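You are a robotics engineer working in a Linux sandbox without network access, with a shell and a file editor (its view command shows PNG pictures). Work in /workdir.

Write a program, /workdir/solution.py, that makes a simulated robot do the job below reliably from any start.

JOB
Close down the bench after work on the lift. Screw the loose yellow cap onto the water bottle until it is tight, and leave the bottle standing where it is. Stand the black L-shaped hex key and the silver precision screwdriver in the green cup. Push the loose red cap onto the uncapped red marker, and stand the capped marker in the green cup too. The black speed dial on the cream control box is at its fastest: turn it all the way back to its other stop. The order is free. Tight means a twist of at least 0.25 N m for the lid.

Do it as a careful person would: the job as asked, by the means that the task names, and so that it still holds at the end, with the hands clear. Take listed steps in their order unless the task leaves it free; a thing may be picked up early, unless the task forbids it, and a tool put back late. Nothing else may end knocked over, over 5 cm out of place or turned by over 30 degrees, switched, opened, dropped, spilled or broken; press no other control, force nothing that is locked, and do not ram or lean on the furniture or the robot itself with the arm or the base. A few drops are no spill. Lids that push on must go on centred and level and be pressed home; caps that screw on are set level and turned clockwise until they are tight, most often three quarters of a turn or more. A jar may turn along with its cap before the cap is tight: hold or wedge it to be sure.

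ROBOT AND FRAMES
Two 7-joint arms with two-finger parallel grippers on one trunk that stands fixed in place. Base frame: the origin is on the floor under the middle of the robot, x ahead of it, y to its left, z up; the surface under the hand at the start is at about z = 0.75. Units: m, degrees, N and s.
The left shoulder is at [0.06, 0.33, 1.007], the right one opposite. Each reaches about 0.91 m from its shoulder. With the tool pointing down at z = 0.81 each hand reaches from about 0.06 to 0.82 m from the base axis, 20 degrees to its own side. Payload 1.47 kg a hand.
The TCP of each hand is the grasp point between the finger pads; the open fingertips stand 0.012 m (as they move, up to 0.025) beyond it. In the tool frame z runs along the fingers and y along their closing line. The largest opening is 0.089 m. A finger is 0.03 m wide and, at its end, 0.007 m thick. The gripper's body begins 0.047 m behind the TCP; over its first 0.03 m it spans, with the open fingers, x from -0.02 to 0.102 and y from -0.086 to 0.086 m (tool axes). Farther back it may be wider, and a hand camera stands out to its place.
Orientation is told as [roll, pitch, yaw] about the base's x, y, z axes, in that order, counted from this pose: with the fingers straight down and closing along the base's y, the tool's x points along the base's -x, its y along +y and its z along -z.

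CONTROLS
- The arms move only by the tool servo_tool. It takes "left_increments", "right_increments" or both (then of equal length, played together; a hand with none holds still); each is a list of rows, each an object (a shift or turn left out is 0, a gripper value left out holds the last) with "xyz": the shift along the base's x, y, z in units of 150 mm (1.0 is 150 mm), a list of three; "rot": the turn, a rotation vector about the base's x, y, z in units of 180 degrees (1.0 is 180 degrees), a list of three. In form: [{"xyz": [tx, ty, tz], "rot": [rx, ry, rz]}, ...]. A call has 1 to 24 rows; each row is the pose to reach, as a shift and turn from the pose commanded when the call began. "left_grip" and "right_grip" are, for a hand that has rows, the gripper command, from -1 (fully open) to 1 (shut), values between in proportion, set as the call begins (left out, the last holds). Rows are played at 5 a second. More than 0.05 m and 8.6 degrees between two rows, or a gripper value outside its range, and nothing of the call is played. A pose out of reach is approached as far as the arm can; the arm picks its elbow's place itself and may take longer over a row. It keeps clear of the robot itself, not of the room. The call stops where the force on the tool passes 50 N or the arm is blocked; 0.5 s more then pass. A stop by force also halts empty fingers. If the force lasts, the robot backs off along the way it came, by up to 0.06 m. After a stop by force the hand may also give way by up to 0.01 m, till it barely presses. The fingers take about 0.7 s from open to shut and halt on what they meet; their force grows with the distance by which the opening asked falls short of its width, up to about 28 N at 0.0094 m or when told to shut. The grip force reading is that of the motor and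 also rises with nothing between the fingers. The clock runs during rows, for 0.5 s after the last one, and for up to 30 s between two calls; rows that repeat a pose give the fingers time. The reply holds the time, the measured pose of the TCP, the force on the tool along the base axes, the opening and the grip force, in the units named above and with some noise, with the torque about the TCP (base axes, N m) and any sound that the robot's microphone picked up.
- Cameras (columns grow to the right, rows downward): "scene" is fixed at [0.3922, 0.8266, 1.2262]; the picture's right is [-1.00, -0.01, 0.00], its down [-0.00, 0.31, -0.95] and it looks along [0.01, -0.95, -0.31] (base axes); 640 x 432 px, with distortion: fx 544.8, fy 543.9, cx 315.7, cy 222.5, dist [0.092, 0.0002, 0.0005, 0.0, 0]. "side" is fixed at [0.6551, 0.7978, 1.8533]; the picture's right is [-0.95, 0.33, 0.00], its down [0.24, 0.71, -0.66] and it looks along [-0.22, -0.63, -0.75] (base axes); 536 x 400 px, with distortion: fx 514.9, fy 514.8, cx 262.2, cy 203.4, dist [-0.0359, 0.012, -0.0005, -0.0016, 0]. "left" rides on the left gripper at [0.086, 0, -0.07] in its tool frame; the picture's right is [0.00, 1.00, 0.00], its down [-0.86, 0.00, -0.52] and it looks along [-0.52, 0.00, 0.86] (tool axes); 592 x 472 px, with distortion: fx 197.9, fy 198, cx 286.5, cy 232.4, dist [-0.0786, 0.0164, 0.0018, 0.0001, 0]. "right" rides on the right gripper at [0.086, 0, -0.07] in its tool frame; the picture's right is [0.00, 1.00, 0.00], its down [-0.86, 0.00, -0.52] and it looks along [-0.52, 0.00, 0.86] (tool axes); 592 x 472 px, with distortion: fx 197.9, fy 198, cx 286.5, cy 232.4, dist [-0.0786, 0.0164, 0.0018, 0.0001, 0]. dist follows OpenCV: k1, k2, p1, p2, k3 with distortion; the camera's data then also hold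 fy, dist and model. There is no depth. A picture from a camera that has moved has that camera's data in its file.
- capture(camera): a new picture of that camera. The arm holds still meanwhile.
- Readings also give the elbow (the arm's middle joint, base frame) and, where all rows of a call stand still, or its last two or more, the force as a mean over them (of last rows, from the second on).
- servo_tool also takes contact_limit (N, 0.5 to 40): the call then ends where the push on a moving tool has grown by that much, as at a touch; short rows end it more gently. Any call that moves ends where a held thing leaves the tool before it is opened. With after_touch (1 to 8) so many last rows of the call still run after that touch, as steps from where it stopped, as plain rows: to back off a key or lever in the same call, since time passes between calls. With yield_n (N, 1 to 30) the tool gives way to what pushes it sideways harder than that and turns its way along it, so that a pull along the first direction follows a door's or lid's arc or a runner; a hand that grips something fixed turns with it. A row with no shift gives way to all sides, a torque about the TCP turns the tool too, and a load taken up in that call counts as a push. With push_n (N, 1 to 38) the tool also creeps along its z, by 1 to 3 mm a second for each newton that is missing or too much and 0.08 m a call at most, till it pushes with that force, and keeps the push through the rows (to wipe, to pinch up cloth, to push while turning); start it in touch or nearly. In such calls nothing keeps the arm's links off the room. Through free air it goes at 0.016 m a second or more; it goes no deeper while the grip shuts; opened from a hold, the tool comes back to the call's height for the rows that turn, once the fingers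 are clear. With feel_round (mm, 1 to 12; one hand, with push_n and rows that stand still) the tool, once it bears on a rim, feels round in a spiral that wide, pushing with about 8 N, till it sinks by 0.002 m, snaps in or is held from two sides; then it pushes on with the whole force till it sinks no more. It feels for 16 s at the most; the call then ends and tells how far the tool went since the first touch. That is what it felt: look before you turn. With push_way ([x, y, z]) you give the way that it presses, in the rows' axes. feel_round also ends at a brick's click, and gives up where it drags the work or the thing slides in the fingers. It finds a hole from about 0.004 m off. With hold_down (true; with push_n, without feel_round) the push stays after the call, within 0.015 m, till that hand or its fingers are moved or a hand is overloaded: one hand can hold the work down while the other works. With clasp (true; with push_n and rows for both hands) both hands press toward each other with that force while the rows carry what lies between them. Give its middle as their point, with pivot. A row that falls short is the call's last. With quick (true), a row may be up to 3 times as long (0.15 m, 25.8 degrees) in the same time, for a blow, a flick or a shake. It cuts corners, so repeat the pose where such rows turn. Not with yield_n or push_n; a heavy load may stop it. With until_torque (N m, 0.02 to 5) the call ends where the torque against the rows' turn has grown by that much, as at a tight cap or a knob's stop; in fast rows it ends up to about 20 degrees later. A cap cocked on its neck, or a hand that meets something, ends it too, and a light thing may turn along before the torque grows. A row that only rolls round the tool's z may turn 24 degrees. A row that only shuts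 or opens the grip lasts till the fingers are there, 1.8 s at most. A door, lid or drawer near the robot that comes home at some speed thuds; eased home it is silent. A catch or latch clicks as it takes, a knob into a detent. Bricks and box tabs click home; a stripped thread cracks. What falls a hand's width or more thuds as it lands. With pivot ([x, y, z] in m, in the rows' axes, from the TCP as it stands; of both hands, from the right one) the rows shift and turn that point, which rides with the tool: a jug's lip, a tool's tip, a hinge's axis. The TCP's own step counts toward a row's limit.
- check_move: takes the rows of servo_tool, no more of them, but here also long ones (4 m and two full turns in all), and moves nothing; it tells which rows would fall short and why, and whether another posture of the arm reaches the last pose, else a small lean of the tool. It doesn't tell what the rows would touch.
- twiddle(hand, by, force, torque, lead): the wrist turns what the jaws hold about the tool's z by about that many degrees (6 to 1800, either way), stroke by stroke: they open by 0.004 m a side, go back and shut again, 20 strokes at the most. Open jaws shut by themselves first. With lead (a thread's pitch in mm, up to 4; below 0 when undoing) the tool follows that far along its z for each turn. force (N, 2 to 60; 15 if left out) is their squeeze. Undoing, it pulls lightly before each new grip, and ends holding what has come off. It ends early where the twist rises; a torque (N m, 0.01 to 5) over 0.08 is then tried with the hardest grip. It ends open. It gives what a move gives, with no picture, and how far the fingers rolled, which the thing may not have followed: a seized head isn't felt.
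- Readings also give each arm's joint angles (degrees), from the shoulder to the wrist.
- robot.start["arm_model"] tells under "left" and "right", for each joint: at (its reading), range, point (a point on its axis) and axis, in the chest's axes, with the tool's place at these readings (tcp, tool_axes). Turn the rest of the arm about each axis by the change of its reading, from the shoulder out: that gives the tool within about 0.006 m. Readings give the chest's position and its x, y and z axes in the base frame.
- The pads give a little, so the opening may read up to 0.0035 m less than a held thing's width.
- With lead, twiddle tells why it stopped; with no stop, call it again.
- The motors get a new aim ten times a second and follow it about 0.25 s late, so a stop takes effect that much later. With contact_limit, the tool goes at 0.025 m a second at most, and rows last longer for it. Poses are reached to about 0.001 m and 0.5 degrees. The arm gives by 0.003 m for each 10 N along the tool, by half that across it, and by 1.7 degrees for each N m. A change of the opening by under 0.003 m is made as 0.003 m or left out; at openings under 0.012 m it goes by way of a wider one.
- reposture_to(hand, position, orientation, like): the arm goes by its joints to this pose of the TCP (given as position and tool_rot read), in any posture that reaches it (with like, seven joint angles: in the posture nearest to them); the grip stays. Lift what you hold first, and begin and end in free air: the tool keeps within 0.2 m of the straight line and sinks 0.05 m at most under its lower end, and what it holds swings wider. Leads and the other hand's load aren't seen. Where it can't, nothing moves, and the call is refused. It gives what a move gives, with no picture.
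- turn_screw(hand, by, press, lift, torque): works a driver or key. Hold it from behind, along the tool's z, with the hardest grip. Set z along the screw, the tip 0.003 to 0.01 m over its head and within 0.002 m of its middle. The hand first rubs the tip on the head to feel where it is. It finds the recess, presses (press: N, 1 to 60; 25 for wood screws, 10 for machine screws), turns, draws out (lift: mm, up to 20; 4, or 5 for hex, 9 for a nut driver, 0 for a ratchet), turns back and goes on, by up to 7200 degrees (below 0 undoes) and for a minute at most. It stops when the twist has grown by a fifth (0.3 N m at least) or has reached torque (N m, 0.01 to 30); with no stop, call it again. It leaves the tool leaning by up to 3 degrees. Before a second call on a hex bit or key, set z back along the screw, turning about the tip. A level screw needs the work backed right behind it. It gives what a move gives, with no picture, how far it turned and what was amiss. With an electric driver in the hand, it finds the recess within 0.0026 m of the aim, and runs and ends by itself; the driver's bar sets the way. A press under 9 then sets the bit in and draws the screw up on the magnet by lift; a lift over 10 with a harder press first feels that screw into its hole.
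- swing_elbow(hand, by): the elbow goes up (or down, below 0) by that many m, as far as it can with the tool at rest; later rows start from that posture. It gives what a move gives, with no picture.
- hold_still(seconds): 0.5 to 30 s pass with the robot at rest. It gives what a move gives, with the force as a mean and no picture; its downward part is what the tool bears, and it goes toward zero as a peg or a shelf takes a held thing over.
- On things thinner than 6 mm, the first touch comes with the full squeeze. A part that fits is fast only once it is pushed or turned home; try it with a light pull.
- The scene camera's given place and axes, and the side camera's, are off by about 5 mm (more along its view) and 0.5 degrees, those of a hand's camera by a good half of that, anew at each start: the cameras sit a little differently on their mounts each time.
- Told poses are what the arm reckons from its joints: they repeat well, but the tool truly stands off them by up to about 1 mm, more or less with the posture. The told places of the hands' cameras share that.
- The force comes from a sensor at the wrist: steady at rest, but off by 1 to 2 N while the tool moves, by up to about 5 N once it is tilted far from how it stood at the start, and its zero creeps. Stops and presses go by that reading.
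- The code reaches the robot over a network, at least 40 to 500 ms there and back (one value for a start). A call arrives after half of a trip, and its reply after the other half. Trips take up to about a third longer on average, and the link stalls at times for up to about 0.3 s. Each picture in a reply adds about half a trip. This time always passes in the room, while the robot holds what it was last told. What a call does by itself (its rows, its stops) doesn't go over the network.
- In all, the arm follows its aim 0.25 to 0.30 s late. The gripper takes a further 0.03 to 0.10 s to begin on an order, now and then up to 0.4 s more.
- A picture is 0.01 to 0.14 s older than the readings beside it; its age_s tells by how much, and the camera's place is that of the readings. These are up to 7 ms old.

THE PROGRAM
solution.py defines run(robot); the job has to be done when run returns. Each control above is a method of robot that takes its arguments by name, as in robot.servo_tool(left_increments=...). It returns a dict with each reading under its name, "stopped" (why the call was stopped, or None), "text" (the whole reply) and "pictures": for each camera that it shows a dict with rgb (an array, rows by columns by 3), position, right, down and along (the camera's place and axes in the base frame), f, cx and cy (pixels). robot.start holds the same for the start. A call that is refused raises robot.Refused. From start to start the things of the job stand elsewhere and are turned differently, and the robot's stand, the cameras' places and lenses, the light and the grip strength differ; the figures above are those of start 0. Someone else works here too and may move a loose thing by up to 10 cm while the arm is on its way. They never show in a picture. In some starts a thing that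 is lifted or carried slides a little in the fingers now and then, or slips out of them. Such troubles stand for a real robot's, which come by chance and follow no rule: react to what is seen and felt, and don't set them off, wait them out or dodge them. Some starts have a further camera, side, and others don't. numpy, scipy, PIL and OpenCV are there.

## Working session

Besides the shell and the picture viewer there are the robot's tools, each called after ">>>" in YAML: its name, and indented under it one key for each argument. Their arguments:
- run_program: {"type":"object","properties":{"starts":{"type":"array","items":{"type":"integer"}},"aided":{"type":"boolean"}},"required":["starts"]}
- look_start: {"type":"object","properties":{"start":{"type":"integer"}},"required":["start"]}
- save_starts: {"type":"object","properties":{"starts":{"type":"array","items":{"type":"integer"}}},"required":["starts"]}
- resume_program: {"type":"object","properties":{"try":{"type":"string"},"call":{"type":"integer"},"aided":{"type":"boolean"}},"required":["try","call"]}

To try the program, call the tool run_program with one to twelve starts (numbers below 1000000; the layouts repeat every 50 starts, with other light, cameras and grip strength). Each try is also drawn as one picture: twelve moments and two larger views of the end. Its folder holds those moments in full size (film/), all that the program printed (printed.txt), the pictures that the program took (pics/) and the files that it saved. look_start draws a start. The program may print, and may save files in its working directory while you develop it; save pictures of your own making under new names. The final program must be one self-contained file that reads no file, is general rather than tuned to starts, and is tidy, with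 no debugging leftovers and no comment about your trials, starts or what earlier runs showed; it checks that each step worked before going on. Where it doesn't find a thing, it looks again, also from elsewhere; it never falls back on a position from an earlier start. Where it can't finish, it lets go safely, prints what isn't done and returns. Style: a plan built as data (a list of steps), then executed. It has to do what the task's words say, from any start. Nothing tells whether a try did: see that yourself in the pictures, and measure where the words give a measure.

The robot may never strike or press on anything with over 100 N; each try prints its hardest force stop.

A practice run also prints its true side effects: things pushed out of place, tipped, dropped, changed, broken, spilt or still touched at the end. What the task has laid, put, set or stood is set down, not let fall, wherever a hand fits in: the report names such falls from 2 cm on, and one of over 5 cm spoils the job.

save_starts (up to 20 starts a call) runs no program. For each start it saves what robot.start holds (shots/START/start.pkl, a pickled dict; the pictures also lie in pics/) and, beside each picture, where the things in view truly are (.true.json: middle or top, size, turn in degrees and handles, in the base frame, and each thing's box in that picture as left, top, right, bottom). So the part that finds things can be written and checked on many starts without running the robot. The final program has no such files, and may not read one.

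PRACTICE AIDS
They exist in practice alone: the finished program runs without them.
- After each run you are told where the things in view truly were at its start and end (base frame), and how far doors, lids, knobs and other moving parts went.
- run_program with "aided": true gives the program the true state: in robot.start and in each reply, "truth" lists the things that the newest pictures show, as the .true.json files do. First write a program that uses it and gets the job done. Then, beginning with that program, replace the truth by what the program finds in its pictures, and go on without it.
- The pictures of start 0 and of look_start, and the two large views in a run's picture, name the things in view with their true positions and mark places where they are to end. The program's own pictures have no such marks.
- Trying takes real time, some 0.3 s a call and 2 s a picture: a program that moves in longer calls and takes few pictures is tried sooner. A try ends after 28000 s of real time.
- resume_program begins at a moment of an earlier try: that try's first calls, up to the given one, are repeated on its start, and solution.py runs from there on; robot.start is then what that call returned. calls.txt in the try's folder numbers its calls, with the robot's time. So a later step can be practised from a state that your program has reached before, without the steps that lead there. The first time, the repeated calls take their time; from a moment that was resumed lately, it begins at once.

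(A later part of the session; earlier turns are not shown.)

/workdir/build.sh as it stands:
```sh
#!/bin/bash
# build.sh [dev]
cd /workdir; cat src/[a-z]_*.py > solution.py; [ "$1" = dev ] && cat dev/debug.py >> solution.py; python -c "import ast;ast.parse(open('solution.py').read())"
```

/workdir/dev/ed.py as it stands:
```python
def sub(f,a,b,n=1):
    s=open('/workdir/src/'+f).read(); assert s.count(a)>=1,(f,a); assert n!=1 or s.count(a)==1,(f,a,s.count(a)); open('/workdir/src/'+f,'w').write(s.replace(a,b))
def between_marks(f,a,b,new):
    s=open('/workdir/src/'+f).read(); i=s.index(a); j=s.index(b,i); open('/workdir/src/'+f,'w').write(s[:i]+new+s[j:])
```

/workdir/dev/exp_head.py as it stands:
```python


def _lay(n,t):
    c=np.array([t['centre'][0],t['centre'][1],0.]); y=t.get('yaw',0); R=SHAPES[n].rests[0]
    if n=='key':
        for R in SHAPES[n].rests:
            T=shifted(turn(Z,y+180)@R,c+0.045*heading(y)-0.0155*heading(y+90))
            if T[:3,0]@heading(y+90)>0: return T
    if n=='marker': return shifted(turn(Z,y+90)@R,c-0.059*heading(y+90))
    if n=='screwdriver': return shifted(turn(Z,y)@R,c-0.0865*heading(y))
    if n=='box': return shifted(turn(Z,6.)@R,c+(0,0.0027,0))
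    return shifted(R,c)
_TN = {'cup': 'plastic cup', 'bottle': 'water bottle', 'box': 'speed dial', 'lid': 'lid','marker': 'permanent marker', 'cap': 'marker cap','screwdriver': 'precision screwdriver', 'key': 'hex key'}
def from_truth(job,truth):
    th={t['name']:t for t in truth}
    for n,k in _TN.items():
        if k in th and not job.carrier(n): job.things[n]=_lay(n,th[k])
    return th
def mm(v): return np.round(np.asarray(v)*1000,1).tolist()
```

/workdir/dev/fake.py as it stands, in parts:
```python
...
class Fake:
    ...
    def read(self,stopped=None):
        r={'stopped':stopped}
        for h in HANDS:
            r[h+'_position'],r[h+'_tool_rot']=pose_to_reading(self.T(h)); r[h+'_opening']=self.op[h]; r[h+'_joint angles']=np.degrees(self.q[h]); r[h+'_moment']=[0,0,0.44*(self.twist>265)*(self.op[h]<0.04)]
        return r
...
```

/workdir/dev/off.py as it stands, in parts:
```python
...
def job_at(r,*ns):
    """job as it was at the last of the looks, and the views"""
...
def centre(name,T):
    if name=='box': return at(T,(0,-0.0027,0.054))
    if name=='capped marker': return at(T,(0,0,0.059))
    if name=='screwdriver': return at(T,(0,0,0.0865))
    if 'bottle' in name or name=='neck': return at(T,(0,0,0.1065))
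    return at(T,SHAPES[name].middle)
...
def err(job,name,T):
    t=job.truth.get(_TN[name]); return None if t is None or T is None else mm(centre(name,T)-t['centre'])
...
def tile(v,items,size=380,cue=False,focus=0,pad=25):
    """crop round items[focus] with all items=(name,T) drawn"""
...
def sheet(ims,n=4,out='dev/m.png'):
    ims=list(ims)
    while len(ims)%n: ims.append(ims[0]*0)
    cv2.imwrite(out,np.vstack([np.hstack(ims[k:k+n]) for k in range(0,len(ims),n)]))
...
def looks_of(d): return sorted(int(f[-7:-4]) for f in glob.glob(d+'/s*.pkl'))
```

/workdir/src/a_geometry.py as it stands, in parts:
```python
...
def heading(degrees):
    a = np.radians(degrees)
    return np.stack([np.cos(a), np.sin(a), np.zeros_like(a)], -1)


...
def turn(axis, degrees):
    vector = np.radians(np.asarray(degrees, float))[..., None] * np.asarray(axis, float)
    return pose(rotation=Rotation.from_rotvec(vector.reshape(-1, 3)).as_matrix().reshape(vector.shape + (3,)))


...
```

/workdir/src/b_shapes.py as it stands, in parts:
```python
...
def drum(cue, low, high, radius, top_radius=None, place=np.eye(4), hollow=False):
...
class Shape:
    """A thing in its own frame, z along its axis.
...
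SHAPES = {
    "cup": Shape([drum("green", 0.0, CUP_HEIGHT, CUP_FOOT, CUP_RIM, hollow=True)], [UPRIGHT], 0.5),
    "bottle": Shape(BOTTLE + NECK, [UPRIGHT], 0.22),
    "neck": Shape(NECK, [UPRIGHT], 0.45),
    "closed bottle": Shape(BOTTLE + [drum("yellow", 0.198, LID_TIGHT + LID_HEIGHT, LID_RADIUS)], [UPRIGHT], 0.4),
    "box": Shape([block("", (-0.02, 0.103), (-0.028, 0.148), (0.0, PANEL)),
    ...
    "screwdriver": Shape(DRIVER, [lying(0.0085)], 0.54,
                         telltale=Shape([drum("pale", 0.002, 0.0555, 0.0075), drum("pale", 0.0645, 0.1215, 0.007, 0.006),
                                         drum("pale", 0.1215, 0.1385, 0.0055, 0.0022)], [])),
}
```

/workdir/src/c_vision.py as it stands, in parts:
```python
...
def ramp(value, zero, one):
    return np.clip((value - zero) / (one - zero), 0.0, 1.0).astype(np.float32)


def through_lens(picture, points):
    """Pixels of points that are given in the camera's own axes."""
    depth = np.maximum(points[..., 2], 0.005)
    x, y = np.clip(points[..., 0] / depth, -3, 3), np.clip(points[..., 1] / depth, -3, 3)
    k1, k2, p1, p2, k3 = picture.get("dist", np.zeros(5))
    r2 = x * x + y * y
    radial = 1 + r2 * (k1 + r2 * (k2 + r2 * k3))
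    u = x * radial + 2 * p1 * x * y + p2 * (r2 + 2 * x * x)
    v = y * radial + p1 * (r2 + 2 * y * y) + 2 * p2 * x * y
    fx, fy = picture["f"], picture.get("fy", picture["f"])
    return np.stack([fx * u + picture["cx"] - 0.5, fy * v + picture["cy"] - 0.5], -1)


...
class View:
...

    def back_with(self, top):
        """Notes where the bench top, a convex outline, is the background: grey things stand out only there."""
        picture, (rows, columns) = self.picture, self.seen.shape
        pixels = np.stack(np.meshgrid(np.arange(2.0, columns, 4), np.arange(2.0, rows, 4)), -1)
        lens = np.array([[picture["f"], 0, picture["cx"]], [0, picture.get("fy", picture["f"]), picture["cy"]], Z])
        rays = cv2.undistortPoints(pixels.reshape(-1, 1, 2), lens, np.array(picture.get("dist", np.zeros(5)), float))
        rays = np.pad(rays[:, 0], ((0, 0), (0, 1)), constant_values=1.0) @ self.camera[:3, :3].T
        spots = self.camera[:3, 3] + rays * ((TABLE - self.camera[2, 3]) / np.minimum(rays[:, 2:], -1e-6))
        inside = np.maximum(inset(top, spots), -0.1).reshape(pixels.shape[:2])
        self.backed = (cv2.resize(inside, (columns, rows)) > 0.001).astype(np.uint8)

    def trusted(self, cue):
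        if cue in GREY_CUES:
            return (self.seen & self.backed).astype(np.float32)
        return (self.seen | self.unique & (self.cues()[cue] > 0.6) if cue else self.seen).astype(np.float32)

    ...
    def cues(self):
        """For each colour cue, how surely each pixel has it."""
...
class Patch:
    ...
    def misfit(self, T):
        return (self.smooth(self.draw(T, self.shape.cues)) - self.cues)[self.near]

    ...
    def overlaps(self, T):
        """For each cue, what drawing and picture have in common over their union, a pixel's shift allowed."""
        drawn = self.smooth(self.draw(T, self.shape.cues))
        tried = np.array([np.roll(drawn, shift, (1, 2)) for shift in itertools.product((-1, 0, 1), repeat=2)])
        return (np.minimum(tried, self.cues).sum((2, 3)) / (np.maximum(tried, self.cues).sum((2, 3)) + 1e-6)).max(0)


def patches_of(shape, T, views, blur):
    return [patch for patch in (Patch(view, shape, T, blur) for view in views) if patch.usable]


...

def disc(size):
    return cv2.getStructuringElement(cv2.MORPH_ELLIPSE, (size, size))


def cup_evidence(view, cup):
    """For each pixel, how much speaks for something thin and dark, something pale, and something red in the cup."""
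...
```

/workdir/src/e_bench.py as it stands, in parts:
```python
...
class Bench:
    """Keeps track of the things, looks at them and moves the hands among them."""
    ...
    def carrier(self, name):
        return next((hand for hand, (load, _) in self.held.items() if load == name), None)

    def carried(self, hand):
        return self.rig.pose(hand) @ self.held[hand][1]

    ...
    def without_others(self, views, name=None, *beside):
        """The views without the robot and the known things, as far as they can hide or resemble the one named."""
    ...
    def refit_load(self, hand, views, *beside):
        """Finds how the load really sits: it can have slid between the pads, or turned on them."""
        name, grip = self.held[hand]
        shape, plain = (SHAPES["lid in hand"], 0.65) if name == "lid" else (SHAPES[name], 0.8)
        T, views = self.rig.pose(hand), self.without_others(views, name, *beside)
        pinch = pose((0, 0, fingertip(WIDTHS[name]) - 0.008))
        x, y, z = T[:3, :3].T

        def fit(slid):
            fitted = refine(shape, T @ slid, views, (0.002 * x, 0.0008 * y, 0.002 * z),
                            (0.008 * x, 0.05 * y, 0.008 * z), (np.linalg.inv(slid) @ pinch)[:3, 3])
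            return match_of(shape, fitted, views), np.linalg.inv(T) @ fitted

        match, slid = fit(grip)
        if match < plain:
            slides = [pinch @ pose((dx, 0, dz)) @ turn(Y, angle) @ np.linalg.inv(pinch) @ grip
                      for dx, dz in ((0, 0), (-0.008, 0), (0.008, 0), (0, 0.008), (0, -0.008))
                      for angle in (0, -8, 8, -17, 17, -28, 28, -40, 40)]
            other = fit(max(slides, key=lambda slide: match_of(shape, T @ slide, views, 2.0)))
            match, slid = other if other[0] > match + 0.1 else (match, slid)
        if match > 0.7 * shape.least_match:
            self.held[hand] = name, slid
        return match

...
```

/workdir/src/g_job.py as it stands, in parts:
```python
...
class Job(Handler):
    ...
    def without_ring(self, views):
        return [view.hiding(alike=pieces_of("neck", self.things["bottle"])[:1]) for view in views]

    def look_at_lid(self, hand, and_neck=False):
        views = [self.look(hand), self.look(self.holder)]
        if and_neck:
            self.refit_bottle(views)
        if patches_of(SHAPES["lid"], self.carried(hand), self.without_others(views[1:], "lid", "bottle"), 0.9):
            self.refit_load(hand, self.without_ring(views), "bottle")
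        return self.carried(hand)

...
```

```bash
cd /workdir; cat > dev/t5.py <<'E'
exec(open('dev/off.py').read())
ims=[]
print(looks_of('runs/033_start68')[:24])
for ns in ((41,42),(44,45),(47,48)):
    job,vs=job_at('033_start68',*ns)
    T=job.carried('right'); t=job.truth['lid']; print(t)
    Tt=T.copy(); Tt[:3,3]+=np.array(t['centre'])-centre('lid',T)
    for v in vs:
        for cue in (False,True):
            ims.append(tile(v,[('lid',T),('lid',Tt),('neck',job.things['bottle'])],cue=cue,pad=30,size=330))
sheet(ims,4)
E
python dev/t5.py; cat dev/lide.py
```

```text
[0, 4, 8, 11, 14, 19, 22, 33, 35, 41, 42, 44, 45, 47, 48, 52, 53, 55, 56, 58, 59, 61, 62, 66]
{'name': 'lid', 'centre': [0.56, -0.267, 0.99], 'size': [0.032, 0.032, 0.013], 'yaw': 48.0, 'tilt': 2, 'foot_top_z': [0.983, 0.997]}
{'name': 'lid', 'centre': [0.557, -0.27, 0.978], 'size': [0.032, 0.032, 0.013], 'yaw': 49.0, 'tilt': 4, 'foot_top_z': [0.97, 0.985]}
{'name': 'lid', 'centre': [0.555, -0.273, 0.978], 'size': [0.032, 0.032, 0.013], 'yaw': 49.0, 'tilt': 1, 'foot_top_z': [0.971, 0.984]}
"""chain the lid fits of recorded runs again, with variants"""
exec(open('dev/off.py').read())
import re
runs=[d[5:] for d in sorted(glob.glob('runs/02[79]_*')+glob.glob('runs/03*'))]
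runs=runs[int(sys.argv[1])::2]
base=SHAPES['lid']
def shape(r): return Shape(base.parts+[drum('clear',LID_HEIGHT-0.0005,LID_HEIGHT,r)],base.rests)
V={'A':base,'B':shape(0.0138),'C':shape(0.0165)}
_init=Patch.__init__; _draw=Patch.draw
def draw(s,T,cues):
    if cues==['clear'] and OCC: return _draw(s,T,s.shape.cues+['clear'])[-1:]
    return _draw(s,T,cues)
Patch.draw=draw
out={}
for r in runs:
    L=open('runs/'+r+'/log.txt').read().split('\n'); ns=[]
    for l in L:
        if 'load lid' in l: ns.append(int(l[:3]))
        if ns and ('lid on neck' in l or 'TROUBLE' in l): break
    if not ns: continue
    try: data=[job_at(r,n-1,n) for n in ns[:5]]
    except Exception as e: print(r,e); continue
    line=r
    for key,OCC,own in (('A',0,1),('B',1,1),('C',1,1),('C',0,1),('C',1,0)):
        SHAPES['lid']=V[key]; hand=data[0][0].carrier('lid'); held=data[0][0].held[hand]; first=held; es=[]
        for job,vs in data:
            keep=job.held[hand]; job.held[hand]=held
            m=job.refit_load(hand,job.without_ring(vs if own else vs[1:]),'bottle'); held=job.held[hand]; T=job.carried(hand); job.held[hand]=keep
            e=np.array(err(job,'lid',T)); tt=job.truth['lid'].get('tilt',0)
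            es.append((np.hypot(*e[:2]),e[2],abs(np.degrees(np.arccos(min(1,T[2,2])))-tt),m))
        es=np.array(es); out.setdefault((key,OCC,own),[]).append(es)
        line+=' | %.1f %.1f %2.0f %.2f'%(es[:,0].max(),abs(es[:,1]).max(),es[:,2].max(),es[:,3].min())
    print(line,flush=True)
for k,v in out.items():
    v=np.concatenate(v); print(k,np.sqrt((v**2).mean(0)).round(2))
```

View /workdir/dev/m.png

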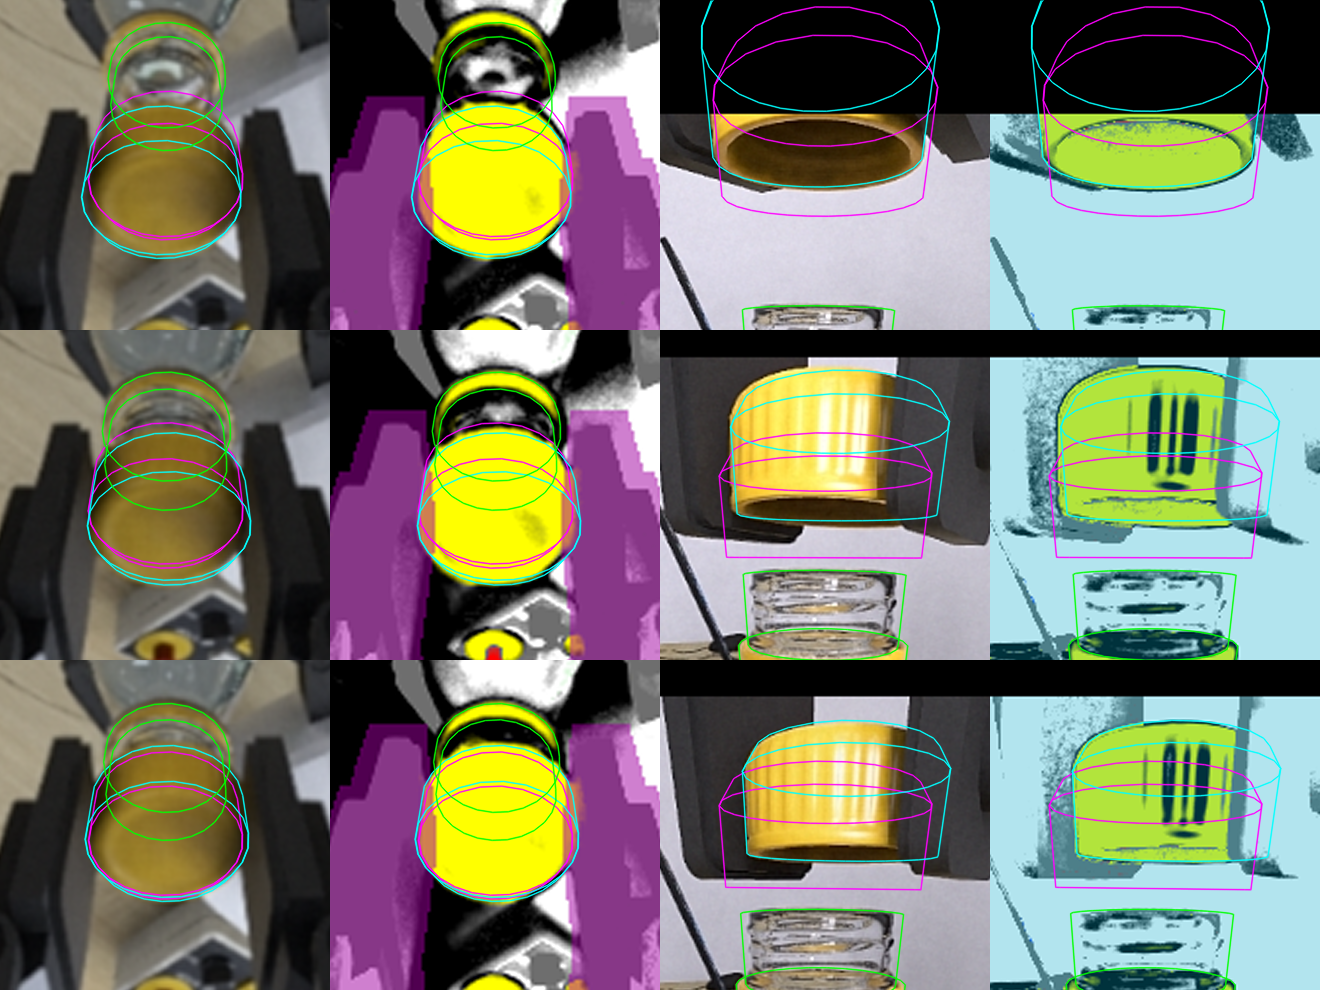

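```bash
cd /workdir; sed -n 200,262p src/c_vision.py | sed -n '1,200p'; cat > dev/t5.py <<'E'
exec(open('dev/off.py').read())
ims=[]
for ns in ((41,42),(44,45),(47,48)):
    job,vs=job_at('033_start68',*ns); hand='right'
    T=job.carried('right'); t=job.truth['lid']
    Tt=T.copy(); Tt[:3,3]+=np.array(t['centre'])-centre('lid',T)
    cl=job.without_others(job.without_ring(vs),'lid','bottle'); sh=SHAPES['lid in hand']
    print([ (round(p.share,2),p.overlaps(T).round(2)) for p in patches_of(sh,T,cl,0.9)],[ (round(p.share,2),p.overlaps(Tt).round(2)) for p in patches_of(sh,Tt,cl,0.9)])
    print('cost',[round(float((p.misfit(T)**2).sum())) for p in patches_of(sh,T,cl,3.0)],[round(float((p.misfit(Tt)**2).sum())) for p in patches_of(sh,T,cl,3.0)])
    job.refit_load(hand,job.without_ring(vs),'bottle'); T2=job.carried(hand)
    print(err(job,'lid',T),err(job,'lid',T2))
    for v in cl:
        im=np.dstack([v.cues()['yellow']*0,v.cues()['yellow']*255,v.trusted('yellow')*120+0*v.seen]); v2=copy.copy(v); v2.rgb=im[...,::-1]
        ims.append(tile(v2,[('lid',T2),('lid',Tt)],pad=30,size=330))
sheet(ims,2)
E
python dev/t5.py
```

```text
# ---------------------------------------------------------------- finding things

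class Patch:
    """The bit of a view round a thing, in which drawings of the thing are compared with the cues."""
    FINE = 4

    def __init__(self, view, shape, T, blur):
        self.view, self.shape, self.blur = view, shape, blur
        points = apply(T, np.concatenate([part.outline for part in shape.parts if part.cue]))
        pixels = view.project(points)
        self.step = int(np.sqrt(np.prod(np.minimum(np.ptp(pixels, axis=0), 400)) / 9000)) + 1
        margin = (3 * blur + 4) * self.step
        self.low = np.maximum(pixels.min(0) - margin, 0).astype(int)
        self.size = ((np.minimum(pixels.max(0) + margin, view.seen.shape[::-1]) - self.low) // self.step).astype(int)
        self.pixel = self.step * view.depth(points.mean(0)) / view.picture["f"]
        self.usable = self.size.min() > 6 and view.depth(points).min() > 0.015
        if self.usable:
            seen = np.array([self.cut(view.trusted(cue)) for cue in shape.cues])
            self.seen, drawn = seen * (1 - self.draw(T, shape.cues + ["clear"])[-1]), self.draw(T, shape.cues)
            reach = np.ones((2 * int(2 * blur + 2) + 1,) * 2, np.uint8)
            self.near = np.array([cv2.dilate((layer > 0).astype(np.uint8), reach) > 0 for layer in drawn])
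            self.cues = self.smooth([self.cut(view.cues()[cue]) for cue in shape.cues])
            outlines = [[view.project(apply(T, part.outline)) for part in shape.parts if part.cue == cue]
                        for cue in shape.cues]
            whole = [min(sum(map(area_of, parts)), area_of(np.concatenate(parts))) for parts in outlines]
            self.shares = np.minimum((drawn * seen).sum((1, 2)) * self.step ** 2 / np.maximum(whole, 1.0), 1.0)
            self.share = self.shares.mean()
            self.usable = self.share > 0.12

    def cut(self, image):
        (u, v), (w, h) = self.low, self.size * self.step
        return cv2.resize(image[v:v + h, u:u + w], tuple(self.size), interpolation=cv2.INTER_AREA)

    def smooth(self, layers):
        return np.array([cv2.GaussianBlur(layer, (0, 0), self.blur) for layer in layers * self.seen]) * self.near

    def draw(self, T, cues):
        canvas = np.zeros(self.size[::-1] * self.FINE, np.uint8)
        parts = [part for part in self.shape.parts if part.cue in cues]
        eye = at(np.linalg.inv(T), self.view.camera[:3, 3])
        for part in sorted(parts, key=lambda part: -np.linalg.norm(part.outline.mean(0) - eye)):
            pixels = self.view.project(apply(T, part.outline))
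            paint(canvas, (pixels - self.low + 0.5) * self.FINE / self.step - 0.5, cues.index(part.cue) + 1)
        return np.array([cv2.resize((canvas == k + 1).astype(np.float32), tuple(self.size),
                                    interpolation=cv2.INTER_AREA) for k in range(len(cues))])

    def misfit(self, T):
        return (self.smooth(self.draw(T, self.shape.cues)) - self.cues)[self.near]

    def slack(self, T):
        """How the misfit changes with the likely errors of each cue's spread and strength."""
        drawn = self.draw(T, self.shape.cues)
        spread = np.hypot(*np.gradient(drawn, axis=(1, 2))) * (0.7 / self.step + 0.0007 / self.pixel)
        alone = np.eye(len(drawn))[:, :, None, None]
        return np.stack([self.smooth(change)[self.near] for change in (*(alone * spread), *(alone * 0.2 * drawn))], 1)

    def overlaps(self, T):
        """For each cue, what drawing and picture have in common over their union, a pixel's shift allowed."""
        drawn = self.smooth(self.draw(T, self.shape.cues))
        tried = np.array([np.roll(drawn, shift, (1, 2)) for shift in itertools.product((-1, 0, 1), repeat=2)])
        return (np.minimum(tried, self.cues).sum((2, 3)) / (np.maximum(tried, self.cues).sum((2, 3)) + 1e-6)).max(0)


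[(np.float64(0.8), array([0.58], dtype=float32)), (np.float64(0.46), array([0.67], dtype=float32))] [(np.float64(0.87), array([0.95], dtype=float32)), (np.float64(0.24), array([0.91], dtype=float32))]
cost [117, 216] [4, 14]
[-0.8, 0.3, -4.6] [1.2, 2.1, -2.3]
[(np.float64(0.64), array([0.51], dtype=float32)), (np.float64(0.72), array([0.62], dtype=float32))] [(np.float64(0.72), array([0.93], dtype=float32)), (np.float64(0.76), array([0.78], dtype=float32))]
cost [109, 1275] [5, 383]
[2.2, 1.3, -5.9] [4.7, 3.8, -4.8]
[(np.float64(0.64), array([0.74], dtype=float32)), (np.float64(0.72), array([0.66], dtype=float32))] [(np.float64(0.61), array([0.88], dtype=float32)), (np.float64(0.8), array([0.82], dtype=float32))]
cost [13, 1096] [3, 356]
[3.7, 3.8, -4.8] [6.2, 5.3, -4.1]
```

View /workdir/dev/m.png

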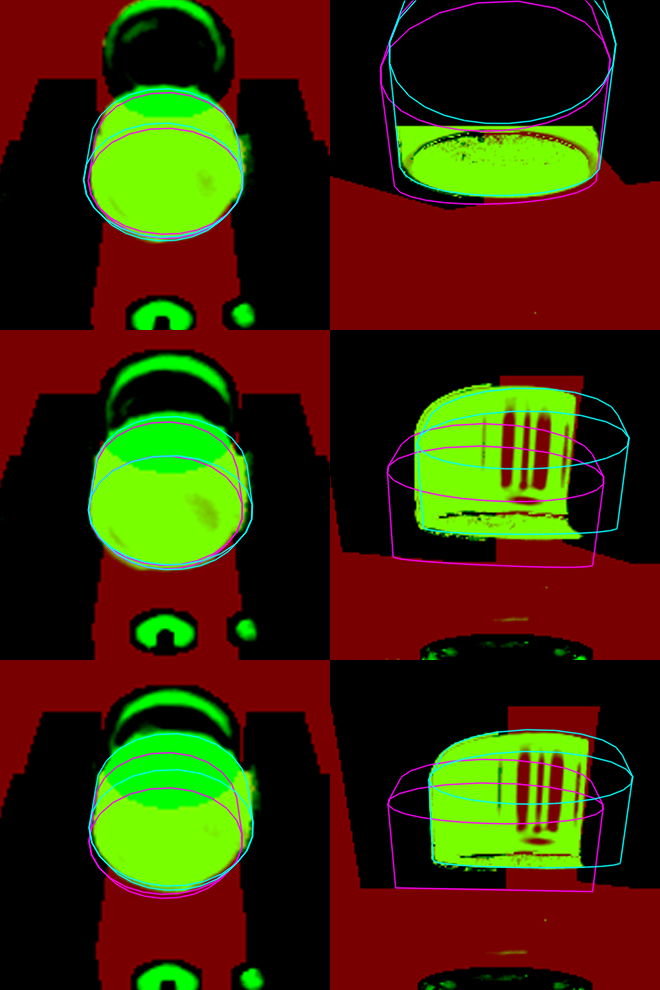

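```bash
cd /workdir; cat > dev/lide.py <<'E'
"""chain the lid fits of recorded runs again, with variants"""
exec(open('dev/off.py').read())
import re
runs=[d[5:] for d in sorted(glob.glob('runs/02[79]_*')+glob.glob('runs/03*'))]
runs=runs[int(sys.argv[1])::2]
def variant(v,size,lo):
    v=copy.copy(v); v.maps=dict(v.cues())
    if size:
        y=v.maps['yellow']; glare=ramp(v.rgb[...,0],lo,lo+8)
        v.maps['yellow']=np.maximum(y,glare*cv2.morphologyEx(y,cv2.MORPH_CLOSE,disc(size)))
    return v
out={}
for r in runs:
    L=open('runs/'+r+'/log.txt').read().split('\n'); ns=[]
    for l in L:
        if 'load lid' in l: ns.append(int(l[:3]))
        if ns and ('lid on neck' in l or 'TROUBLE' in l): break
    if not ns: continue
    try: data=[job_at(r,n-1,n) for n in ns[:4]]
    except Exception as e: print(r,e); continue
    line=r
    for key in ((0,0),(9,244),(15,244)):
        hand=data[0][0].carrier('lid'); held=data[0][0].held[hand]; first=held; es=[]
        for job,vs in data:
            keep=job.held[hand]; job.held[hand]=held
            m=job.refit_load(hand,job.without_ring([variant(v,*key) for v in vs]),'bottle'); held=job.held[hand]; T=job.carried(hand); job.held[hand]=keep
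            e=np.array(err(job,'lid',T)); tt=job.truth['lid'].get('tilt',0)
            es.append((np.hypot(*e[:2]),e[2],abs(np.degrees(np.arccos(min(1,T[2,2])))-tt),m))
        es=np.array(es); out.setdefault(key,[]).append(es)
        line+=' | %.1f %.1f %2.0f %.2f'%(es[:,0].max(),abs(es[:,1]).max(),es[:,2].max(),es[:,3].min())
    print(line,flush=True)
for k,v in out.items():
    v=np.concatenate(v); print(k,np.sqrt((v**2).mean(0)).round(2))
E
(python dev/lide.py 0 > dev/l0.txt 2>&1 &  python dev/lide.py 1 > dev/l1.txt 2>&1; wait); cat dev/l0.txt dev/l1.txt
```

```text
027_start10 | 2.3 0.8  1 0.87 | 2.3 0.8  1 0.90 | 2.0 0.6  1 0.89
027_start14 | 1.7 0.9  3 0.81 | 2.1 0.8  4 0.85 | 1.8 0.8  4 0.82
027_start16 | 2.8 1.9  2 0.78 | 2.7 1.5  2 0.79 | 2.7 1.7  2 0.78
027_start18 | 2.2 0.4  3 0.87 | 2.1 0.5  3 0.87 | 2.2 0.4  3 0.87
027_start20 | 1.3 0.6  4 0.85 | 1.4 0.6  4 0.84 | 1.3 0.6  4 0.86
029_start22 | 1.6 0.8  3 0.86 | 1.6 0.8  3 0.86 | 1.6 0.8  3 0.86
029_start24 | 0.9 0.5  3 0.89 | 0.9 0.5  3 0.90 | 1.0 0.5  4 0.91
029_start26 | 1.8 0.4  2 0.84 | 1.8 0.4  2 0.85 | 1.8 0.4  2 0.85
029_start28 | 1.9 0.4  1 0.84 | 1.9 0.4  1 0.84 | 1.9 0.4  1 0.84
030_start13 | 1.6 0.3  4 0.87 | 1.6 0.3  4 0.87 | 1.6 0.3  4 0.87
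030_start19 | 1.4 1.7  3 0.90 | 1.3 1.6  2 0.91 | 1.3 1.6  3 0.91
030_start23 | 1.3 0.4  1 0.88 | 1.3 0.4  1 0.89 | 1.3 0.4  1 0.89
030_start28 | 1.7 0.8  1 0.85 | 1.7 0.7  1 0.85 | 1.7 0.9  1 0.80
031_start21 | 1.1 0.5  1 0.86 | 1.0 0.5  1 0.86 | 1.0 0.5  1 0.86
031_start52 | 1.3 0.1  2 0.81 | 1.2 0.3  1 0.80 | 1.3 0.1  2 0.82
031_start54 | 1.3 1.0  2 0.88 | 1.3 1.0  2 0.88 | 1.3 1.0  2 0.88
031_start56 | 1.2 0.7  2 0.86 | 1.2 0.7  2 0.86 | 1.2 0.7  2 0.86
032_start50 | 1.5 0.6  1 0.84 | 1.5 0.6  1 0.87 | 1.6 0.6  1 0.87
032_start54 | 2.1 1.5  3 0.85 | 2.1 1.5  3 0.88 | 2.0 1.5  3 0.88
032_start59 | 1.5 0.6  2 0.82 | 1.5 0.6  2 0.82 | 1.5 0.6  2 0.82
032_start61 | 0.9 0.2  3 0.91 | 0.9 0.2  3 0.91 | 0.9 0.2  3 0.91
033_start63 | 2.1 1.9  2 0.71 | 2.0 1.6  2 0.73 | 2.0 1.8  2 0.73
033_start65 | 0.9 1.0  1 0.90 | 0.9 1.0  1 0.90 | 0.9 1.0  1 0.90
033_start67 | 0.9 0.5  1 0.87 | 0.8 0.5  1 0.88 | 0.6 0.5  1 0.88
033_start69 | 1.1 1.4  2 0.85 | 1.1 1.4  2 0.87 | 1.1 1.4  2 0.87
(0, 0) [1.3  0.69 1.55 0.88]
(9, 244) [1.28 0.66 1.56 0.89]
(15, 244) [1.28 0.67 1.55 0.89]
027_start12 | 0.4 0.7  0 0.89 | 0.4 0.7  0 0.89 | 0.4 0.7  0 0.89
027_start15 | 1.1 0.4  1 0.94 | 1.2 0.5  1 0.94 | 1.2 0.5  1 0.94
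027_start17 | 1.1 1.3  2 0.89 | 1.2 1.2  2 0.88 | 1.0 1.4  3 0.91
027_start19 | 1.6 1.0  2 0.88 | 1.6 0.7  1 0.89 | 1.6 0.9  1 0.91
027_start21 | 1.3 0.8  1 0.86 | 1.3 0.8  1 0.86 | 1.3 0.8  1 0.86
029_start23 | 2.6 1.8  4 0.89 | 2.6 1.8  4 0.91 | 2.7 1.8  4 0.91
029_start25 | 1.1 0.7  1 0.87 | 0.9 0.7  1 0.92 | 0.9 0.6  1 0.92
029_start27 | 0.8 0.9  3 0.86 | 0.8 0.9  3 0.86 | 0.8 0.9  3 0.86
029_start29 | 1.6 0.4  3 0.88 | 1.6 0.4  3 0.88 | 1.6 0.4  3 0.88
030_start15 | 0.9 0.3  1 0.77 | 0.9 0.3  1 0.77 | 0.9 0.3  1 0.77
030_start24 | 1.0 0.2  2 0.91 | 1.0 0.2  2 0.91 | 1.0 0.2  2 0.91
030_start9 | 0.7 0.6  1 0.84 | 0.7 0.6  1 0.84 | 0.7 0.6  1 0.84
031_start50 | 2.6 0.6  1 0.86 | 2.6 0.5  1 0.87 | 2.6 0.5  1 0.87
031_start53 | 1.2 0.4  2 0.87 | 1.2 0.4  2 0.87 | 1.2 0.4  2 0.87
031_start55 | 1.2 0.9  1 0.80 | 1.2 0.9  1 0.82 | 1.2 0.9  1 0.85
031_start57 | 1.1 1.9  2 0.84 | 1.1 1.9  2 0.84 | 1.1 1.9  2 0.84
032_start53 | 1.6 0.5  2 0.88 | 1.6 0.5  2 0.88 | 1.6 0.5  2 0.88
032_start58 | 2.1 1.3  3 0.89 | 2.2 1.3  3 0.89 | 2.0 1.3  3 0.88
032_start60 | 1.2 1.0  6 0.84 | 1.3 1.0  5 0.84 | 1.3 1.0  5 0.84
032_start62 | 0.8 0.3  1 0.87 | 0.8 0.3  1 0.87 | 0.8 0.3  1 0.87
033_start64 | 2.2 1.4  3 0.86 | 1.8 1.6  4 0.88 | 1.5 1.6  4 0.86
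033_start66 | 1.0 0.4  2 0.91 | 1.0 0.4  2 0.91 | 1.0 0.4  2 0.91
033_start68 | 7.3 4.1  4 0.74 | 6.3 3.8  4 0.81 | 4.8 2.9  3 0.80
033_start70 | 1.3 0.7  2 0.77 | 1.4 0.8  2 0.79 | 1.4 0.8  2 0.78
(0, 0) [1.67 0.92 1.63 0.89]
(9, 244) [1.45 0.86 1.59 0.9 ]
(15, 244) [1.28 0.79 1.56 0.9 ]
```

```bash
cd /workdir; python - <<'E'
s=open('dev/lide.py').read()
s=s.replace("for key in ((0,0),(9,244),(15,244)):","for key in ((15,244,0.86,0.1),(15,244,0.86,0.04)):").replace("variant(v,*key)","variant(v,*key[:2])").replace("        hand=data[0][0].carrier","        PLAIN,MARG=key[2:]\n        hand=data[0][0].carrier")
s=s.replace("out={}\n","""out={}
import inspect,textwrap
src=open('src/e_bench.py').read(); a=src.index('    def refit_load'); b=src.index('    # ---- moving')
exec(textwrap.dedent(src[a:b]).replace('0.65)','PLAIN)').replace('match + 0.1','match + MARG')); Bench.refit_load=refit_load
""")
open('dev/lide2.py','w').write(s)
E
(python dev/lide2.py 0 > dev/l0.txt 2>&1 &  python dev/lide2.py 1 > dev/l1.txt 2>&1; wait); cat dev/l0.txt dev/l1.txt | awk '/^\(/ || $3>2.2 || $8>2.2 || $5>4 || $10>4 || /68/'
```

```text
027_start16 | 2.7 1.7  2 0.78 | 2.7 1.7  2 0.78
030_start28 | 1.7 0.9  1 0.80 | 2.2 5.6 26 0.84
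032_start59 | 1.5 0.6  2 0.82 | 6.9 15.1 25 0.77
(15, 244, 0.86, 0.1) [1.28 0.67 1.55 0.89]
(15, 244, 0.86, 0.04) [1.61 2.26 5.69 0.89]
029_start23 | 2.7 1.8  4 0.91 | 2.7 1.8  4 0.91
031_start50 | 2.6 0.5  1 0.87 | 2.6 0.5  1 0.87
031_start55 | 1.2 0.9  1 0.85 | 4.9 7.3 24 0.70
032_start60 | 1.3 1.0  5 0.84 | 1.3 1.0  5 0.84
033_start68 | 4.8 2.9  3 0.80 | 2.5 6.3 20 0.85
(15, 244, 0.86, 0.1) [1.28 0.79 1.56 0.9 ]
(15, 244, 0.86, 0.04) [1.28 1.32 4.37 0.9 ]
```

```bash
cd /workdir; cat > dev/e1.py <<'E'
exec(open('dev/ed.py').read())
sub('c_vision.py','''    def back_with(self, top):
''','''    def unglared(self, cue):
        """A copy of this view in which streaks of glare amid the cue have that cue too."""
        view, layer = copy.copy(self), self.cues()[cue]
        streaks = ramp(self.rgb[..., 0], 244, 252) * cv2.morphologyEx(layer, cv2.MORPH_CLOSE, disc(15))
        view.maps = {**self.maps, cue: np.maximum(layer, streaks)}
        return view

    def back_with(self, top):
''')
d='''def disc(size):
    return cv2.getStructuringElement(cv2.MORPH_ELLIPSE, (size, size))


'''
sub('c_vision.py',d,'')
sub('c_vision.py','def through_lens(',d+'def through_lens(')
sub('g_job.py','''self.refit_load(hand, self.without_ring(views), "bottle")''','''self.refit_load(hand, [view.unglared("yellow") for view in self.without_ring(views)], "bottle")''')
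sub('b_shapes.py','''                         telltale=Shape([drum("pale", 0.002, 0.0555, 0.0075), drum("pale", 0.0645, 0.1215, 0.007, 0.006),
''','''                         telltale=Shape([drum("pale", 0.002, 0.0555, 0.0075),
                                         drum("pale", 0.0645, 0.1215, 0.007, 0.006),
''')
E
python dev/e1.py; awk 'length>120{print FILENAME": "FNR}' src/*.py; grep -n "can_follow" src/*.py; ./build.sh; python - <<'E'
import ast,re,collections
s=open('/workdir/solution.py').read(); t=ast.parse(s)
names=set()
for n in ast.walk(t):
    if isinstance(n,(ast.FunctionDef,ast.ClassDef)): names.add(n.name)
for n in t.body:
    if isinstance(n,ast.Assign):
        for x in ast.walk(n):
            if isinstance(x,ast.Name) and isinstance(x.ctx,ast.Store): names.add(x.id)
print([n for n in names if len(re.findall(r'\b'+n+r'\b',s))<2])
E
python -m pyflakes solution.py 2>&1 | head; ./build.sh dev; python - <<'E'
import numpy as np
exec(open('/workdir/src/a_geometry.py').read())
side=np.array([30.,120.]);rise=np.array([20.,60.])
print((turn(Z,side)@turn(Y,-rise))[:,:3,0], heading(side)*np.cos(np.radians(rise))[:,None]+np.sin(np.radians(rise))[:,None]*Z)
E
```

```text
src/e_bench.py:278:    def can_follow(self, hand, space, path):
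src/e_bench.py:295:                    and self.can_follow(hand, space, path)):
src/f_handling.py:211:            if space.is_free(path, min(0.006, space.hand_gaps(start) - 0.001)) and self.can_follow(hand, space, path):
src/g_job.py:489:                        and self.can_follow(hand, space, path)):
['__post_init__', 'run']
python3.13: No module named pyflakes
[[ 0.81379768  0.46984631  0.34202014]
 [-0.25        0.4330127   0.8660254 ]] [[ 0.81379768  0.46984631  0.34202014]
 [-0.25        0.4330127   0.8660254 ]]
```

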